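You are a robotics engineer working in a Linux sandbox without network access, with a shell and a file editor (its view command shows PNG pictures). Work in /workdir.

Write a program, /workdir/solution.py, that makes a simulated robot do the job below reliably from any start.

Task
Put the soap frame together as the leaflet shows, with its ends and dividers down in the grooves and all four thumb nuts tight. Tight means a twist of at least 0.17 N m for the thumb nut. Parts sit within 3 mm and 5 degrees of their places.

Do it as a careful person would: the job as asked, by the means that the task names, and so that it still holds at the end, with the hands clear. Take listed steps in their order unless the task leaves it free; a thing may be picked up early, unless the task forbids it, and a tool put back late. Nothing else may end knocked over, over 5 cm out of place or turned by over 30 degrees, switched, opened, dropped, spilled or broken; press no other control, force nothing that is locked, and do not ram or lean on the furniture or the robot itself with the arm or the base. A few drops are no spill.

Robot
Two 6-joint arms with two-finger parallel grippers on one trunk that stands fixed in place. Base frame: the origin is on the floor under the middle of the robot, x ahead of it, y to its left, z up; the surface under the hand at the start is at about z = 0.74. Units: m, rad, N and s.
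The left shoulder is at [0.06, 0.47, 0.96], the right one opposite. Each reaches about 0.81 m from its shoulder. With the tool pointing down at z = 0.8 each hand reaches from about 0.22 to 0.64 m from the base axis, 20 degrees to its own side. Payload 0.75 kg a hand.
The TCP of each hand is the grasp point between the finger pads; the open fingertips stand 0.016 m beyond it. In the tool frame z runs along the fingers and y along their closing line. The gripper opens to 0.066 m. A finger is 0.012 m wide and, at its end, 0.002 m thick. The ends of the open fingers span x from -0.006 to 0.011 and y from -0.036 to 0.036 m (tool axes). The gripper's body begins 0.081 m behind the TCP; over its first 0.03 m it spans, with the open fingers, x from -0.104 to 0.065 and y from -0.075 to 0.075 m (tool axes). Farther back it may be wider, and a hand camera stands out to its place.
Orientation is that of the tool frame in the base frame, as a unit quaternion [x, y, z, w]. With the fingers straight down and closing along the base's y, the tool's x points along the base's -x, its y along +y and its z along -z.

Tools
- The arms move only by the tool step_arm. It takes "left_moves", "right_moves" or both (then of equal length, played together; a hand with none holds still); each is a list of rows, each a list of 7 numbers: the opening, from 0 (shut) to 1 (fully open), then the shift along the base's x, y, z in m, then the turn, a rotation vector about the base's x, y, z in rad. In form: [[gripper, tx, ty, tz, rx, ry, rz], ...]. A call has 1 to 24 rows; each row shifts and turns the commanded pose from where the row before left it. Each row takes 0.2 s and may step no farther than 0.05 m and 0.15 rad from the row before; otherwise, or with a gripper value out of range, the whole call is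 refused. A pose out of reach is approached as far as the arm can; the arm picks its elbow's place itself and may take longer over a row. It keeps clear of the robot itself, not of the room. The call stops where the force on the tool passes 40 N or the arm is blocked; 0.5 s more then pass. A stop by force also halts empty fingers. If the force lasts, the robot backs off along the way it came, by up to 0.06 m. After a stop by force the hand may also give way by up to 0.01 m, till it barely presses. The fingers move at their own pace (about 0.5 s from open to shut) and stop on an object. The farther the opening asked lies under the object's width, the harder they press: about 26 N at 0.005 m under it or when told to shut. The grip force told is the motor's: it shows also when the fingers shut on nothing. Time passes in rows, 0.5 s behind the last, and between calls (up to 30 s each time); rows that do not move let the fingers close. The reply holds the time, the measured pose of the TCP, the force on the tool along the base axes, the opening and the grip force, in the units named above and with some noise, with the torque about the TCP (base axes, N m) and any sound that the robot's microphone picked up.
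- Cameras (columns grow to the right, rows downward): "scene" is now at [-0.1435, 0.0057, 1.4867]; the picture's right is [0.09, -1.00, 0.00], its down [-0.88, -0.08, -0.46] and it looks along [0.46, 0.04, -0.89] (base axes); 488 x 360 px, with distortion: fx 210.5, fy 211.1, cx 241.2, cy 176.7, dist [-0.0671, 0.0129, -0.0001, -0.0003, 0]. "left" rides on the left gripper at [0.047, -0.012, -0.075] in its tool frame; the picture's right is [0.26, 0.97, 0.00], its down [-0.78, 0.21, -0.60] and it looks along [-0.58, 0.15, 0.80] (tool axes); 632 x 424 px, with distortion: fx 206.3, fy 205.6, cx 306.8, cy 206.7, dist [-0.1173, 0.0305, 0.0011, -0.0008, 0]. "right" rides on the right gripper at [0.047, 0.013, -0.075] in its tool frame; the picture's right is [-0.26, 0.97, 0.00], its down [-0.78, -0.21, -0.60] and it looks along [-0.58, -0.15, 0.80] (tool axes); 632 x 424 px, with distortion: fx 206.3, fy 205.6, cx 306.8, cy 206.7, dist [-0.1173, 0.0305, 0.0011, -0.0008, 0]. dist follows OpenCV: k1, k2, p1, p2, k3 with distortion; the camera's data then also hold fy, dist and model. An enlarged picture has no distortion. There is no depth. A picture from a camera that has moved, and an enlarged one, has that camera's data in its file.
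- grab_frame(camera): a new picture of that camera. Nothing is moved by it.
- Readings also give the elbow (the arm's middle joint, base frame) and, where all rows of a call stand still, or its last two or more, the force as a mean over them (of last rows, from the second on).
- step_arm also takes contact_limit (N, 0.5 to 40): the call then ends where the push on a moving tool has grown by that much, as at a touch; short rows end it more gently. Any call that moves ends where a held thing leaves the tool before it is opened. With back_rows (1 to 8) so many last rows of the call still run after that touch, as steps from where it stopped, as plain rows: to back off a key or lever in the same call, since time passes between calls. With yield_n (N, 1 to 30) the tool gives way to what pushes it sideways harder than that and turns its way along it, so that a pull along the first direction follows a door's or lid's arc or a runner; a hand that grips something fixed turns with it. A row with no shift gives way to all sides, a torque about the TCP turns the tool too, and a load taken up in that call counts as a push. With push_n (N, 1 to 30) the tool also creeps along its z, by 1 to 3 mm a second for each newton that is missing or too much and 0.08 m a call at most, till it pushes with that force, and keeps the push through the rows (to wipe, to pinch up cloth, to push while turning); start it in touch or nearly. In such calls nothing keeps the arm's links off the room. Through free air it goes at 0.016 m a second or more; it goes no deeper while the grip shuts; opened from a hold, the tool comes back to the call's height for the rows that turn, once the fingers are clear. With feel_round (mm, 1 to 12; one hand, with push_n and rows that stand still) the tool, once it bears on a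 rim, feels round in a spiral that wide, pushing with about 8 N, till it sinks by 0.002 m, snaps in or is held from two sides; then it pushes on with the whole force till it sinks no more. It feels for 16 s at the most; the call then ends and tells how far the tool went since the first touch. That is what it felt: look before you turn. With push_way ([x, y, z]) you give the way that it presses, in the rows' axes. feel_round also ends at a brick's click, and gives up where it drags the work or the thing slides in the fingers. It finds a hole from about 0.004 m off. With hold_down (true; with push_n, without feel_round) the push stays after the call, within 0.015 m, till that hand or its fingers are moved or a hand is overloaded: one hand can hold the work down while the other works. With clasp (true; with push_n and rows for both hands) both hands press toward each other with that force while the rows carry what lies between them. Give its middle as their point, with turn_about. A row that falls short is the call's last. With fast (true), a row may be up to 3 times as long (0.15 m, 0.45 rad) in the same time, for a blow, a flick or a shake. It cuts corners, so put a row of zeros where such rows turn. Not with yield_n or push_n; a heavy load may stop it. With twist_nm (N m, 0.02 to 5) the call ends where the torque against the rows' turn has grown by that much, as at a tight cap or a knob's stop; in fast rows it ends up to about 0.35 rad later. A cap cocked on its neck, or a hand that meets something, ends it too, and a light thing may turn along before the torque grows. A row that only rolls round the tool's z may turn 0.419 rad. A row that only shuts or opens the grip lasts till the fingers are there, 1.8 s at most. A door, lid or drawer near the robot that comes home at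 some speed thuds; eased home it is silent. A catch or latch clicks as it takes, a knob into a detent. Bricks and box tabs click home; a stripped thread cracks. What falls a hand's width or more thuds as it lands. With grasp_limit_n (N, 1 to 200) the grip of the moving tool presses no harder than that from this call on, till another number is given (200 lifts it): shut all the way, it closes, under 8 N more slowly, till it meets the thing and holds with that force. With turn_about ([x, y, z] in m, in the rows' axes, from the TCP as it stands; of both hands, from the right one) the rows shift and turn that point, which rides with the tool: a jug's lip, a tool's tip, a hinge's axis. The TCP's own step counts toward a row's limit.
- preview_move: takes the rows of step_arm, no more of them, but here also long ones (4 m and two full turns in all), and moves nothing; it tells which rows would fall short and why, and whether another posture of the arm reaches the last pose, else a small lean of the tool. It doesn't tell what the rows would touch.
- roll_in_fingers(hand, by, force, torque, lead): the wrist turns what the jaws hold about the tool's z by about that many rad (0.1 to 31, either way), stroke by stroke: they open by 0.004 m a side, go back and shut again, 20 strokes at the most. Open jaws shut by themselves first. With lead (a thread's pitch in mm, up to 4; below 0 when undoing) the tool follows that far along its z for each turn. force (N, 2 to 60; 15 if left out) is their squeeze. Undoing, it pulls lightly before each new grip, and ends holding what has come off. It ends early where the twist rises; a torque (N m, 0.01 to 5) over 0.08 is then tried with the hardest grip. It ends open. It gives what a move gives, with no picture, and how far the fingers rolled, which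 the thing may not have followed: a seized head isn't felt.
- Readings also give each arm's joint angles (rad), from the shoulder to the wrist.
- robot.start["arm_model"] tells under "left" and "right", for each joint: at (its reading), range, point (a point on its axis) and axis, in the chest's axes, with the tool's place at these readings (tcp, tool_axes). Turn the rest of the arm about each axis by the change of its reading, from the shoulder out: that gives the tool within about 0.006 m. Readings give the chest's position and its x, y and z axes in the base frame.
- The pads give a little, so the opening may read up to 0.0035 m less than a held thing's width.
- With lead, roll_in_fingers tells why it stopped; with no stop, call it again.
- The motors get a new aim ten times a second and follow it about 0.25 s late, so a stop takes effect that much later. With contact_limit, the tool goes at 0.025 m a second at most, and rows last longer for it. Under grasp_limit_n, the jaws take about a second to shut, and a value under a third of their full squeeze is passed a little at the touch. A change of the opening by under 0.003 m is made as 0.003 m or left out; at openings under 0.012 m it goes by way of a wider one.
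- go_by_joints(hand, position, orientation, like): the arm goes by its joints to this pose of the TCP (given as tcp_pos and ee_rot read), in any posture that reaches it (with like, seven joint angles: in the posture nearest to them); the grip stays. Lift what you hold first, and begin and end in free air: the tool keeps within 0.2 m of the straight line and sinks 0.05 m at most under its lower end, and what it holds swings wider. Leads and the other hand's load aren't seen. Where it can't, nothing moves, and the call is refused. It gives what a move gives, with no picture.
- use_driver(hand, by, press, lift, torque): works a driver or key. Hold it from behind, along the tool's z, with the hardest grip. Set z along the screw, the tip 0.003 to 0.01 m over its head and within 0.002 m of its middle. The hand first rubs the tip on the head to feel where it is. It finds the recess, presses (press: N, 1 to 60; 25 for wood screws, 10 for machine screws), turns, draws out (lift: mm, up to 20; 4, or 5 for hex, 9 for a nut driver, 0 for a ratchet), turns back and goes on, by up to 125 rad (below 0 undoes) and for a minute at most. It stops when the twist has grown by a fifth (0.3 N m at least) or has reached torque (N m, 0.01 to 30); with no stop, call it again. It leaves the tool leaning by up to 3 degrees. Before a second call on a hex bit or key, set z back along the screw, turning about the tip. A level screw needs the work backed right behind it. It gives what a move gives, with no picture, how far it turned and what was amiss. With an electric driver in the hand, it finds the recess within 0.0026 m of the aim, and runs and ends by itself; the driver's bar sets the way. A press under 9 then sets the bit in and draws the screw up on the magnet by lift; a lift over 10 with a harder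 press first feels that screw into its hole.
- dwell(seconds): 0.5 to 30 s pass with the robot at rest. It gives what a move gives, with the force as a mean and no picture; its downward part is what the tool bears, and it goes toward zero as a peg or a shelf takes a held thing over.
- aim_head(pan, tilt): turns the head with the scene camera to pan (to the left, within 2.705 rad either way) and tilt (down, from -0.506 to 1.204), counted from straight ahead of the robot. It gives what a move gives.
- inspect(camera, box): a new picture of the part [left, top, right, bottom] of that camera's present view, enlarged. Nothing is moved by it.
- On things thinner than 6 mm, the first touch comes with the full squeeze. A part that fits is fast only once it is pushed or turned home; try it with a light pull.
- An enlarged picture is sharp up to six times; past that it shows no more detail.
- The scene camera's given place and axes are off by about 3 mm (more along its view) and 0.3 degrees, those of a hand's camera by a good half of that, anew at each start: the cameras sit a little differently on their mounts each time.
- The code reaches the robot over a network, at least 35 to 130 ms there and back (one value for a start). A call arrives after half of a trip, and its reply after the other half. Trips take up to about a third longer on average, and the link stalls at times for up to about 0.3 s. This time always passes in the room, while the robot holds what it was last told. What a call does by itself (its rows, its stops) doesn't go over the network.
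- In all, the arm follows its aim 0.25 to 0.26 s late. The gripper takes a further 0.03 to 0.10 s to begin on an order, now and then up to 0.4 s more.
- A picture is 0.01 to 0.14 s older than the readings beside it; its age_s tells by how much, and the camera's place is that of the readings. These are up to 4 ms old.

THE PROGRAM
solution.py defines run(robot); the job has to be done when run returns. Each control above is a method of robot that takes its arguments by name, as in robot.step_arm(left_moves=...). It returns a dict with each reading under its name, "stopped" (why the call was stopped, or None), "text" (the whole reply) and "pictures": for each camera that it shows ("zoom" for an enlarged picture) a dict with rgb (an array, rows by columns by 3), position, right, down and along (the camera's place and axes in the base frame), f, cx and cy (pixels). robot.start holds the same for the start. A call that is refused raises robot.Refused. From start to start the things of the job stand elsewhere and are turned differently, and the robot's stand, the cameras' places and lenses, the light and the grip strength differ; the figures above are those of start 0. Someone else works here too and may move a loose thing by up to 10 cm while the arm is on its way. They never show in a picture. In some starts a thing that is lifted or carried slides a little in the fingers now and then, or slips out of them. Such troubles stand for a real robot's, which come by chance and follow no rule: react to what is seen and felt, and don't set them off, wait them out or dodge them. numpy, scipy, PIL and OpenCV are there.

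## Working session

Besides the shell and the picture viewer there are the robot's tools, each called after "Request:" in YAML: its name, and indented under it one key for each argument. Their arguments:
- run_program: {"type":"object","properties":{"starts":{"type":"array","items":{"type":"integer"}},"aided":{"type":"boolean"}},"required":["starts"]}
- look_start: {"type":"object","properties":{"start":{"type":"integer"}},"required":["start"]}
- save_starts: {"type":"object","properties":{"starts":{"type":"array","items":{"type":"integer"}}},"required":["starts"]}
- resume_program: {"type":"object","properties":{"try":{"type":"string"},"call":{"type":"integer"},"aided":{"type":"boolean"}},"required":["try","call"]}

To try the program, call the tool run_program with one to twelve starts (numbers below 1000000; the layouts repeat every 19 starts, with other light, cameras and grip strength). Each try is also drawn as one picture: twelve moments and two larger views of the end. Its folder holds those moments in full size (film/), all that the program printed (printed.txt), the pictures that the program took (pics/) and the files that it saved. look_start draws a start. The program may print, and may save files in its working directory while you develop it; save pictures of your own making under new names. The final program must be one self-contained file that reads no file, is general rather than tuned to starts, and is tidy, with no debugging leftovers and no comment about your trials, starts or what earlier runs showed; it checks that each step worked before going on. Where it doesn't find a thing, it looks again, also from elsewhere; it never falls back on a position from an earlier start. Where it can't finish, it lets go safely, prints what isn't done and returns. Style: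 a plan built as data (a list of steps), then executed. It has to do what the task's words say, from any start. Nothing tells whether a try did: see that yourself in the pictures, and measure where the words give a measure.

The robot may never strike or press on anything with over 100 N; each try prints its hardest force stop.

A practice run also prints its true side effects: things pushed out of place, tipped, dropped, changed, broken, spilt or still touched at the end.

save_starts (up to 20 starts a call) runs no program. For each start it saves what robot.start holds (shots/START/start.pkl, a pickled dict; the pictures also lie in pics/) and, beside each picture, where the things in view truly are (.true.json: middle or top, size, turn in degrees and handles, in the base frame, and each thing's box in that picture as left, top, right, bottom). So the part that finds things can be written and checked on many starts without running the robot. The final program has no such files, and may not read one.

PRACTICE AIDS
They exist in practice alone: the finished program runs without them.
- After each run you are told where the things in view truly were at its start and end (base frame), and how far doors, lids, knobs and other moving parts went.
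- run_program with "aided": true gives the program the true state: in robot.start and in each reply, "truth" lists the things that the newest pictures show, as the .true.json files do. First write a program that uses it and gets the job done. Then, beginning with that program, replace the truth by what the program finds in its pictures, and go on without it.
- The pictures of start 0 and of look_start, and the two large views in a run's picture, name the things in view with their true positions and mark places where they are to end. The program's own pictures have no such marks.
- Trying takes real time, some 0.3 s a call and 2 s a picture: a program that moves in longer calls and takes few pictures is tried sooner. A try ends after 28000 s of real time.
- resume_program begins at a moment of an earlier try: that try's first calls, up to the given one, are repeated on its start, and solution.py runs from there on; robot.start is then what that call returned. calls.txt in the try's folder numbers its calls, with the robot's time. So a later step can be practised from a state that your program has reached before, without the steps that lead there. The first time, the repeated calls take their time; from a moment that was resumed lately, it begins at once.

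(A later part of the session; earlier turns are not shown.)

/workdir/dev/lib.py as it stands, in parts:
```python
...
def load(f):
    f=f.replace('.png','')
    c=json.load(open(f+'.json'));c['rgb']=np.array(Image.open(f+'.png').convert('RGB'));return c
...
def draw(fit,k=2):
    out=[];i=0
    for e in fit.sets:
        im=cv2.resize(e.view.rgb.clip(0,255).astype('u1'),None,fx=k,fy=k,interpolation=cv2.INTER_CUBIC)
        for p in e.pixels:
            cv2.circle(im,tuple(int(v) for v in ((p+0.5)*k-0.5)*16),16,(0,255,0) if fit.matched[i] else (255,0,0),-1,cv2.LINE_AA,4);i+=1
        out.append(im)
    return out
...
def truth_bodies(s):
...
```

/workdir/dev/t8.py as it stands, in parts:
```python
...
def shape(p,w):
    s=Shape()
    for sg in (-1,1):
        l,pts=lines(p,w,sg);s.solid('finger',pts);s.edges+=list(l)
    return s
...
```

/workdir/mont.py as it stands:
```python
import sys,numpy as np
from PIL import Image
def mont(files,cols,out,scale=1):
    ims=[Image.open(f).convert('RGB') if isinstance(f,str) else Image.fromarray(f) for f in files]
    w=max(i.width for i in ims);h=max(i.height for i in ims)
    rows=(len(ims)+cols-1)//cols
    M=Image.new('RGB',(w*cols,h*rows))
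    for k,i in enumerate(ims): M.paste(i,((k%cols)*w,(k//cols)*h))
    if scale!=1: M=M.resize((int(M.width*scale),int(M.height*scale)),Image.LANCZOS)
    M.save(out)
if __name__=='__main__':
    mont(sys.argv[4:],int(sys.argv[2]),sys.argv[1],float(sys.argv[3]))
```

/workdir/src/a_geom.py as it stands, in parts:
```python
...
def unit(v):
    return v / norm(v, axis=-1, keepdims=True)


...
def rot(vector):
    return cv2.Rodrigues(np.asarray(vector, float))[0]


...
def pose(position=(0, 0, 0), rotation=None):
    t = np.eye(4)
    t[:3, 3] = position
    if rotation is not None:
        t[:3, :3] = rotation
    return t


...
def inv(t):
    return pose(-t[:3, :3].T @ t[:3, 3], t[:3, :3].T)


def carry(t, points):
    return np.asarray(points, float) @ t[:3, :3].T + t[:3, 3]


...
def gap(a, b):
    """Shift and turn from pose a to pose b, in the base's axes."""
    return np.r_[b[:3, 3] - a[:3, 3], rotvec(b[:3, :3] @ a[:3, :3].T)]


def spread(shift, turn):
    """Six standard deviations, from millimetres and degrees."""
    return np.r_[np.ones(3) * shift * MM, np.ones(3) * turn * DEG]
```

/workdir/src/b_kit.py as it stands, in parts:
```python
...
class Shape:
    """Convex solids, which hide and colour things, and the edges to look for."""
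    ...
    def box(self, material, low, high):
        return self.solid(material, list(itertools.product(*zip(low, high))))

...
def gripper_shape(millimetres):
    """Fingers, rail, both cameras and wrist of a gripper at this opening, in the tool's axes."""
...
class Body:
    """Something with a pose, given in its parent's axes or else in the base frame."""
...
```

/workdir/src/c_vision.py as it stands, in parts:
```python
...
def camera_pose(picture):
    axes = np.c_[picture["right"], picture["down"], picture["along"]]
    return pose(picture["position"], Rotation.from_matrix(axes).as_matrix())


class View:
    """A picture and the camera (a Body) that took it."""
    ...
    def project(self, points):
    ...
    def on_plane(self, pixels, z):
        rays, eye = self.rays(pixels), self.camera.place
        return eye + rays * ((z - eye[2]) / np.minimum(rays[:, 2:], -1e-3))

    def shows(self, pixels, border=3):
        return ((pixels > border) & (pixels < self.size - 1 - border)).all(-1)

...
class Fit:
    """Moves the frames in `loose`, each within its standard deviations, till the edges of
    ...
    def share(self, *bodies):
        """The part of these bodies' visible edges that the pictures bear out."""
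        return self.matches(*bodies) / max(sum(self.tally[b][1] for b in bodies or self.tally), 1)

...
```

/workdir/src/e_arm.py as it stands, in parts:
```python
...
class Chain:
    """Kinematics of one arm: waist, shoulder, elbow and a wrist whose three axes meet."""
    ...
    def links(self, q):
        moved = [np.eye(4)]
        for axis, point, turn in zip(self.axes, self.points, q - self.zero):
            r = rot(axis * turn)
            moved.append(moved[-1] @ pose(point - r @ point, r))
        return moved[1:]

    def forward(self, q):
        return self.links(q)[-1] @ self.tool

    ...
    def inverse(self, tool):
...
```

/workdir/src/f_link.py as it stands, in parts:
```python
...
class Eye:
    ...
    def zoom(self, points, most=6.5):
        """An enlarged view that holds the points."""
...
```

View /workdir/pics/m.png

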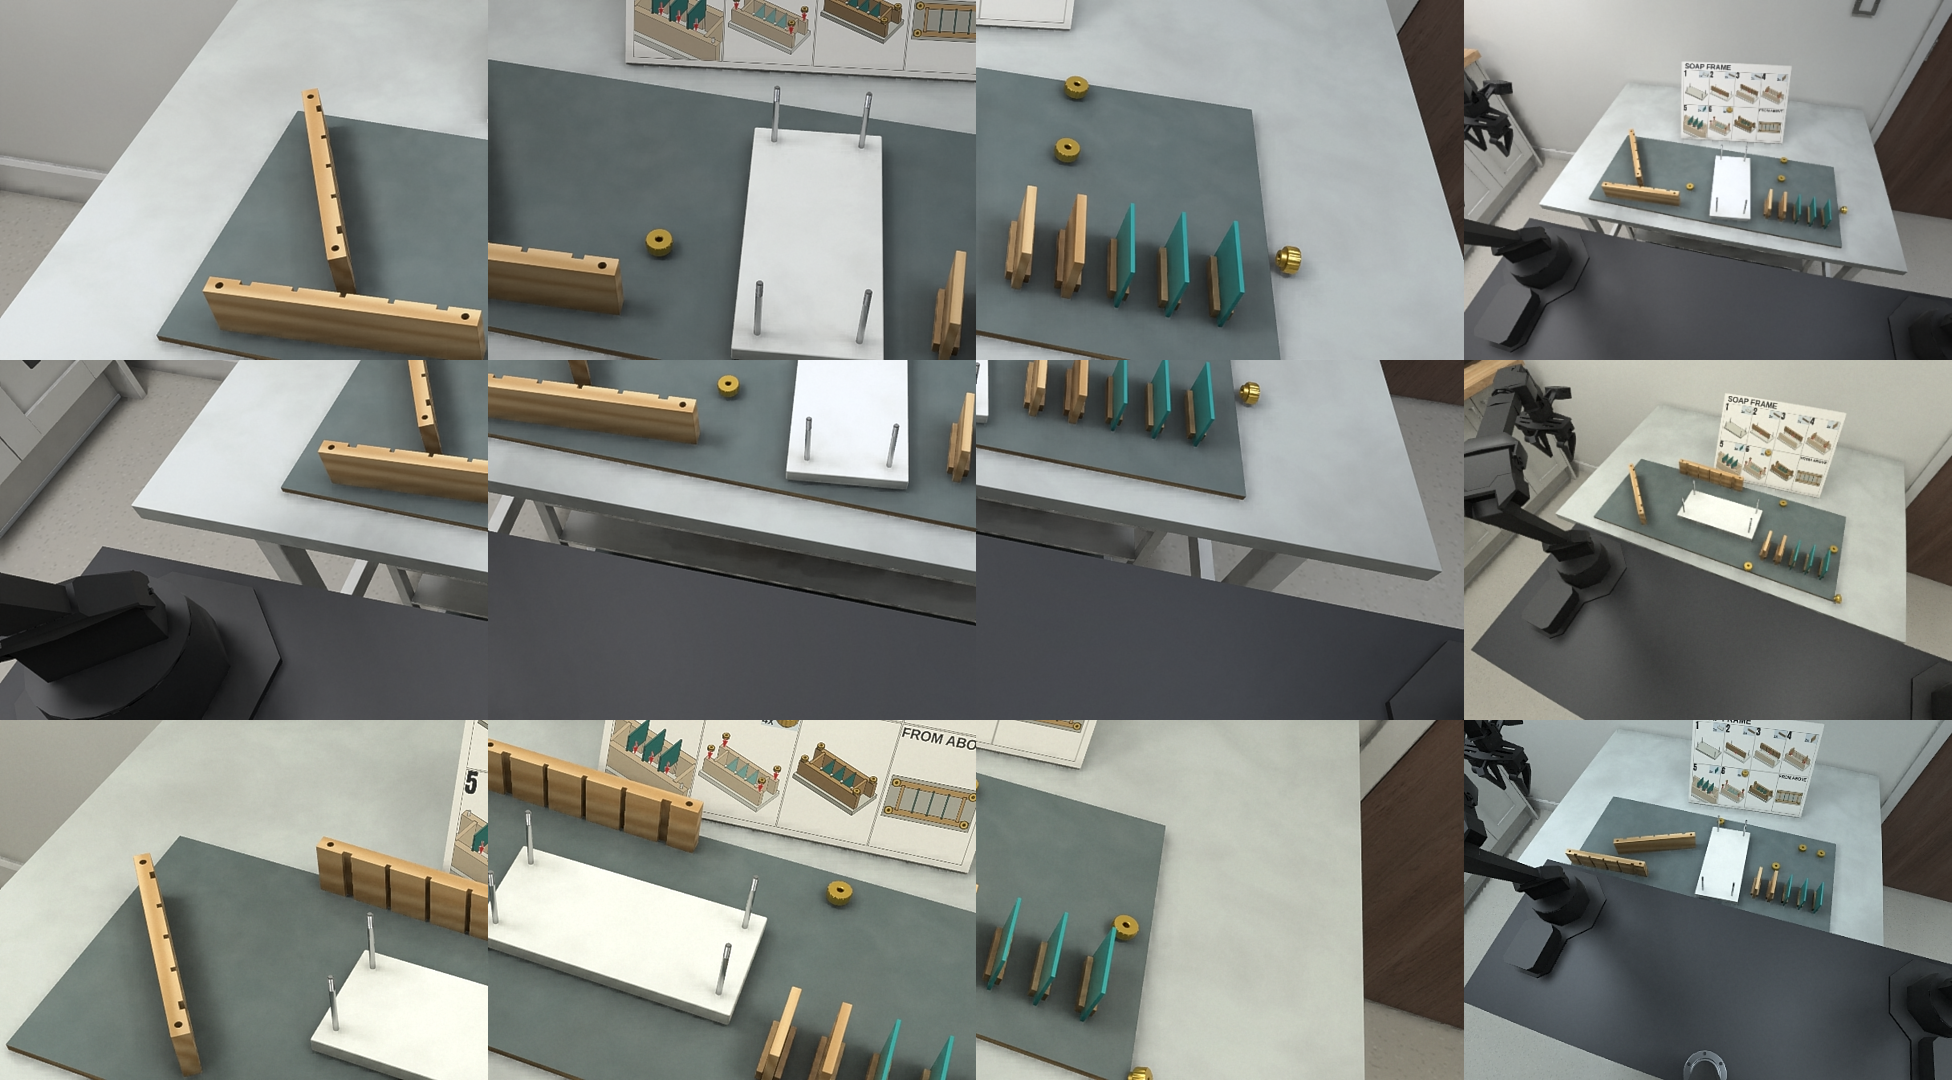

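```bash
cd /workdir/dev && cat > t12.py <<'E'
from lib import *
from scipy.optimize import least_squares
np.set_printoptions(precision=1)
D=[];S=[]
for s in range(10):
  for name in ('left','right'):
    st=pickle.load(open(f'/workdir/shots/{s}/start.pkl','rb'))
    ch=Chain(st,name)
    P=lambda r: pose(r[name+'_tcp_pos'],Rotation.from_quat(r[name+'_ee_rot']).as_matrix())
    aim=P(st);k=0
    q0=ch.inverse(aim)
    J0=np.array([gap(aim,ch.forward(q0+e*1e-4))/1e-4 for e in np.eye(6)]).T
    S.append((ch,P(st)))
    for l in pickle.load(open(f'/workdir/runs/009_start{s}/log.pkl','rb')):
        if l[1]=='call' and l[2]=='step_arm' and name+'_moves' in l[3]:
            for r in l[3][name+'_moves']: aim=pose(aim[:3,3]+r[1:4],rot(r[4:])@aim[:3,:3])
            if k%5:
                q=ch.inverse(P(l[4]));Lk=ch.links(q)
                e=carry(Lk[1],ch.elbow)-ch.shoulder;w=carry(Lk[2],ch.wrist)-ch.shoulder;u=unit(w[:2])
                J=np.array([gap(ch.forward(q),ch.forward(q+e*1e-4))/1e-4 for e in np.eye(6)]).T
                D.append((len(S)-1,(ch.inverse(aim)-q)*1e3,np.linalg.solve(J,J0),(1 if k%5 in(1,3) else -1)*np.array([1,1,-1,1,1,1]),e[:2]@u,w[:2]@u))
            k+=1
def model(p,sg,e,w):
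    sag=np.array([0,p[0]*w,p[1]*(w-e),0,p[2],0]);d=np.array([p[3],p[4]*w,p[5]*(w-e),p[6],p[7],p[8]])
    return sag+sg*d
def res(x): return np.concatenate([lag+J@x[10+6*i:16+6*i]-model(x,sg,e,w) for i,lag,J,sg,e,w in D]+[x[10:]*np.tile([1,.01,.01,1,.01,1],20)])
x=least_squares(res,np.zeros(130)).x
print(x[:10],res(x)[:960].reshape(-1,6).std(0));print(x[10:].reshape(-1,6).T)
print(res(x)[:960].reshape(20,8,6).mean(0))
np.set_printoptions(precision=3)
for s,px in ((8,[(200,162),(400,220),(10,260)]),(1,[(200,245),(400,284)])):
    p=load(sorted(glob.glob(f'/workdir/runs/009_start{s}/pics/*scene.png'))[-1]);v=View(p,Body('c',camera_pose(p)));print(v.on_plane(px,0.833),v.camera.place)
ims=[]
for s in (1,3,5,10,12):
  for c in ('scene','right'):
    for t in json.load(open(f'/workdir/shots/{s}/pics/000_{c}.true.json'))['things']:
        if t['name']=='thumb nut' and t['tilt']>3:
            if c=='scene':print(s,t)
            fs=sorted(glob.glob(f'/workdir/runs/009_start{s}/pics/*zoom.png')) if c=='scene' else [f'/workdir/shots/{s}/pics/000_right.png']
            for f in fs:
                p=load(f);v=View(p,Body('c',camera_pose(p)));u=v.project(np.array(t['centre']))
                if c=='right': u=np.reshape(t['box'],(2,2)).mean(0)
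                if v.shows(u,15): ims.append(cv2.resize(cv2.getRectSubPix(p['rgb'],(60,60),tuple(u)),None,fx=5,fy=5,interpolation=cv2.INTER_CUBIC));break
mont(ims,4,'/workdir/pics/m.png')
E
python3 t12.py
```

```text
[ -42.7  -34.8    4.4    1.8   31.2   26.6    3.6    4.4    0.6 -127.8] [2.2 2.6 3.8 1.8 3.1 2.9]
[[  2.    0.6   0.6   2.7   2.2   1.2   1.2   1.1   0.7   0.5   0.5   2.6   1.9   0.3   0.6   1.7   1.5   0.8   0.2   0.2]
 [-11.2 -14.1 -14.2  -8.6 -14.  -14.7  -8.5 -13.1 -11.6 -12.2 -16.5  -5.8 -11.7 -13.5  -9.9 -14.6 -10.9 -10.5 -13.  -13.1]
 [-12.4 -11.4 -11.1 -15.1 -11.1  -9.4 -11.7 -14.1 -10.9 -16.2 -11.6  -9.5 -10.  -10.4 -12.3 -14.8 -12.9 -13.3 -10.1  -9.6]
 [  0.9   0.7  -1.   -0.5  -0.5   1.4   0.7  -0.6   0.   -0.    0.7  -0.5   0.9   0.6   0.7   0.3  -1.   -0.6  -0.4  -0.1]
 [  3.2   4.7   3.3   7.    5.5   4.    6.4   7.4   6.1   8.1   5.1   3.3   4.9   5.1   7.    6.4   6.2   4.8   4.4   4.6]
 [  1.4   0.5  -1.2   3.1   2.    2.4   2.4   0.5   0.2  -1.7  -0.7   1.8   0.2   1.6  -0.5  -0.4  -1.7  -0.4  -0.2   1.7]]
[[ 0.6 -2.   2.3 -0.4 -2.  -0.3]
 [ 1.  -0.1 -0.9 -0.2  0.5  0. ]
 [ 1.4  0.9 -3.   0.   1.2  1.4]
 [ 0.7 -0.7  1.4 -0.8 -1.3 -1.6]
 [ 0.7  1.3  0.6 -0.8  0.3 -1. ]
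 [ 0.9  1.6 -0.3  0.4  0.5  0.5]
 [ 0.7  1.1  0.1 -0.1  0.5 -0.2]
 [ 0.8  0.5 -0.1 -0.7  0.3  0.9]]
[[ 0.202  0.236  0.833]
 [ 0.181 -0.307  0.833]
 [-0.184  0.588  0.833]] [-0.145  0.018  1.487]
[[ 0.176  0.193  0.833]
 [ 0.172 -0.322  0.833]] [-0.131  0.016  1.503]
1 {'name': 'thumb nut', 'centre': [0.458, -0.336, 0.752], 'size': [0.024, 0.024, 0.016], 'yaw': -1.0, 'tilt': 90, 'foot_top_z': [0.736, 0.769], 'box': [376, 206, 383, 214]}
3 {'name': 'thumb nut', 'centre': [0.282, -0.209, 0.751], 'size': [0.024, 0.024, 0.016], 'yaw': -172.0, 'tilt': 53, 'foot_top_z': [0.735, 0.768], 'box': [370, 234, 378, 244]}
5 {'name': 'thumb nut', 'centre': [0.28, -0.396, 0.751], 'size': [0.024, 0.024, 0.016], 'yaw': -152.0, 'tilt': 54, 'foot_top_z': [0.732, 0.77], 'box': [375, 195, 381, 202]}
10 {'name': 'thumb nut', 'centre': [0.505, -0.221, 0.75], 'size': [0.024, 0.024, 0.016], 'yaw': -154.0, 'tilt': 16, 'foot_top_z': [0.738, 0.762], 'box': [335, 178, 342, 184]}
12 {'name': 'thumb nut', 'centre': [0.326, -0.19, 0.75], 'size': [0.024, 0.024, 0.016], 'yaw': 175.0, 'tilt': 14, 'foot_top_z': [0.739, 0.761], 'box': [343, 218, 350, 226]}
```

View /workdir/pics/m.png

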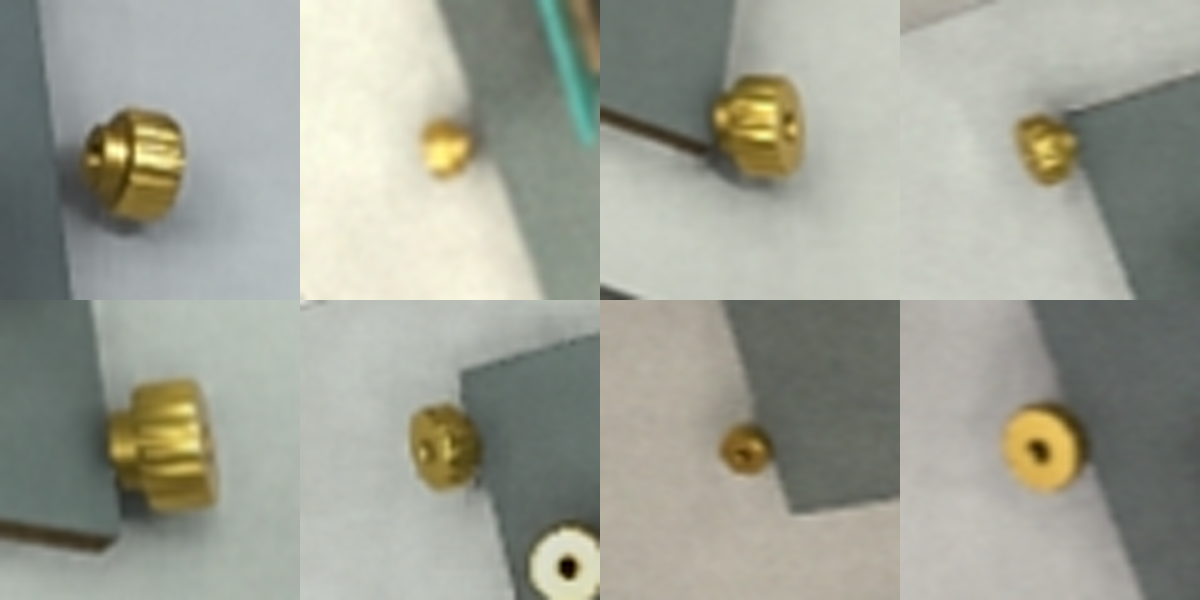

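```bash
cd /workdir/dev && cat > t13.py <<'E'
from lib import *
np.set_printoptions(precision=3)
for s in (0,1,2,4,8):
    st=pickle.load(open(f'/workdir/shots/{s}/start.pkl','rb'));B=truth_bodies(s)
    V=[]
    for name in ('left','right'):
        T=pose(st[name+'_tcp_pos'],Rotation.from_quat(st[name+'_ee_rot']).as_matrix())
        h=Body('hand',T);h.shape=gripper_shape(66)
        v=View(st['pictures'][name],Body('c',inv(T)@camera_pose(st['pictures'][name]),h))
        Fit([v],B,B+[h],{h:spread(6,3)});Fit([v],B,B+[h],{h:spread(2,1)});V.append(v)
    c=Body('c',camera_pose(st['pictures']['scene']));v=View(st['pictures']['scene'],c);Fit([v],B,B,{c:spread(4,.4)});V.append(v)
    p=Body('p',pose([0.19,0,0.82]));p.shape=Shape().box('finger',(-.4,-.65,-.001),(0,.65,0));p.shape.edges=[((0,-.65,0),(0,.65,0))]
    f=Fit(V,[p],[p],{p:spread([20,0,30],0)});print(s,p.place,f.share(),f.doubt[p][:3])
    if s==0: mont(draw(f,1),3,'/workdir/pics/m.png')
E
python3 t13.py; cd ..; python3 mont.py pics/m2.png 1 1 pics/m.png runs/008_start0/film.png
```

```text
0 [0.19  0.    0.813] 0.6788990825688074 [0.    0.    0.001]
1 [ 0.196 -0.     0.892] 0.8407079646017699 [0.    0.    0.001]
2 [ 0.19  -0.     0.819] 0.8288288288288288 [0.    0.    0.001]
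4 [0.191 0.    0.813] 0.9393939393939394 [0.    0.    0.001]
8 [0.183 0.    0.819] 0.5844155844155844 [0.    0.    0.001]
```

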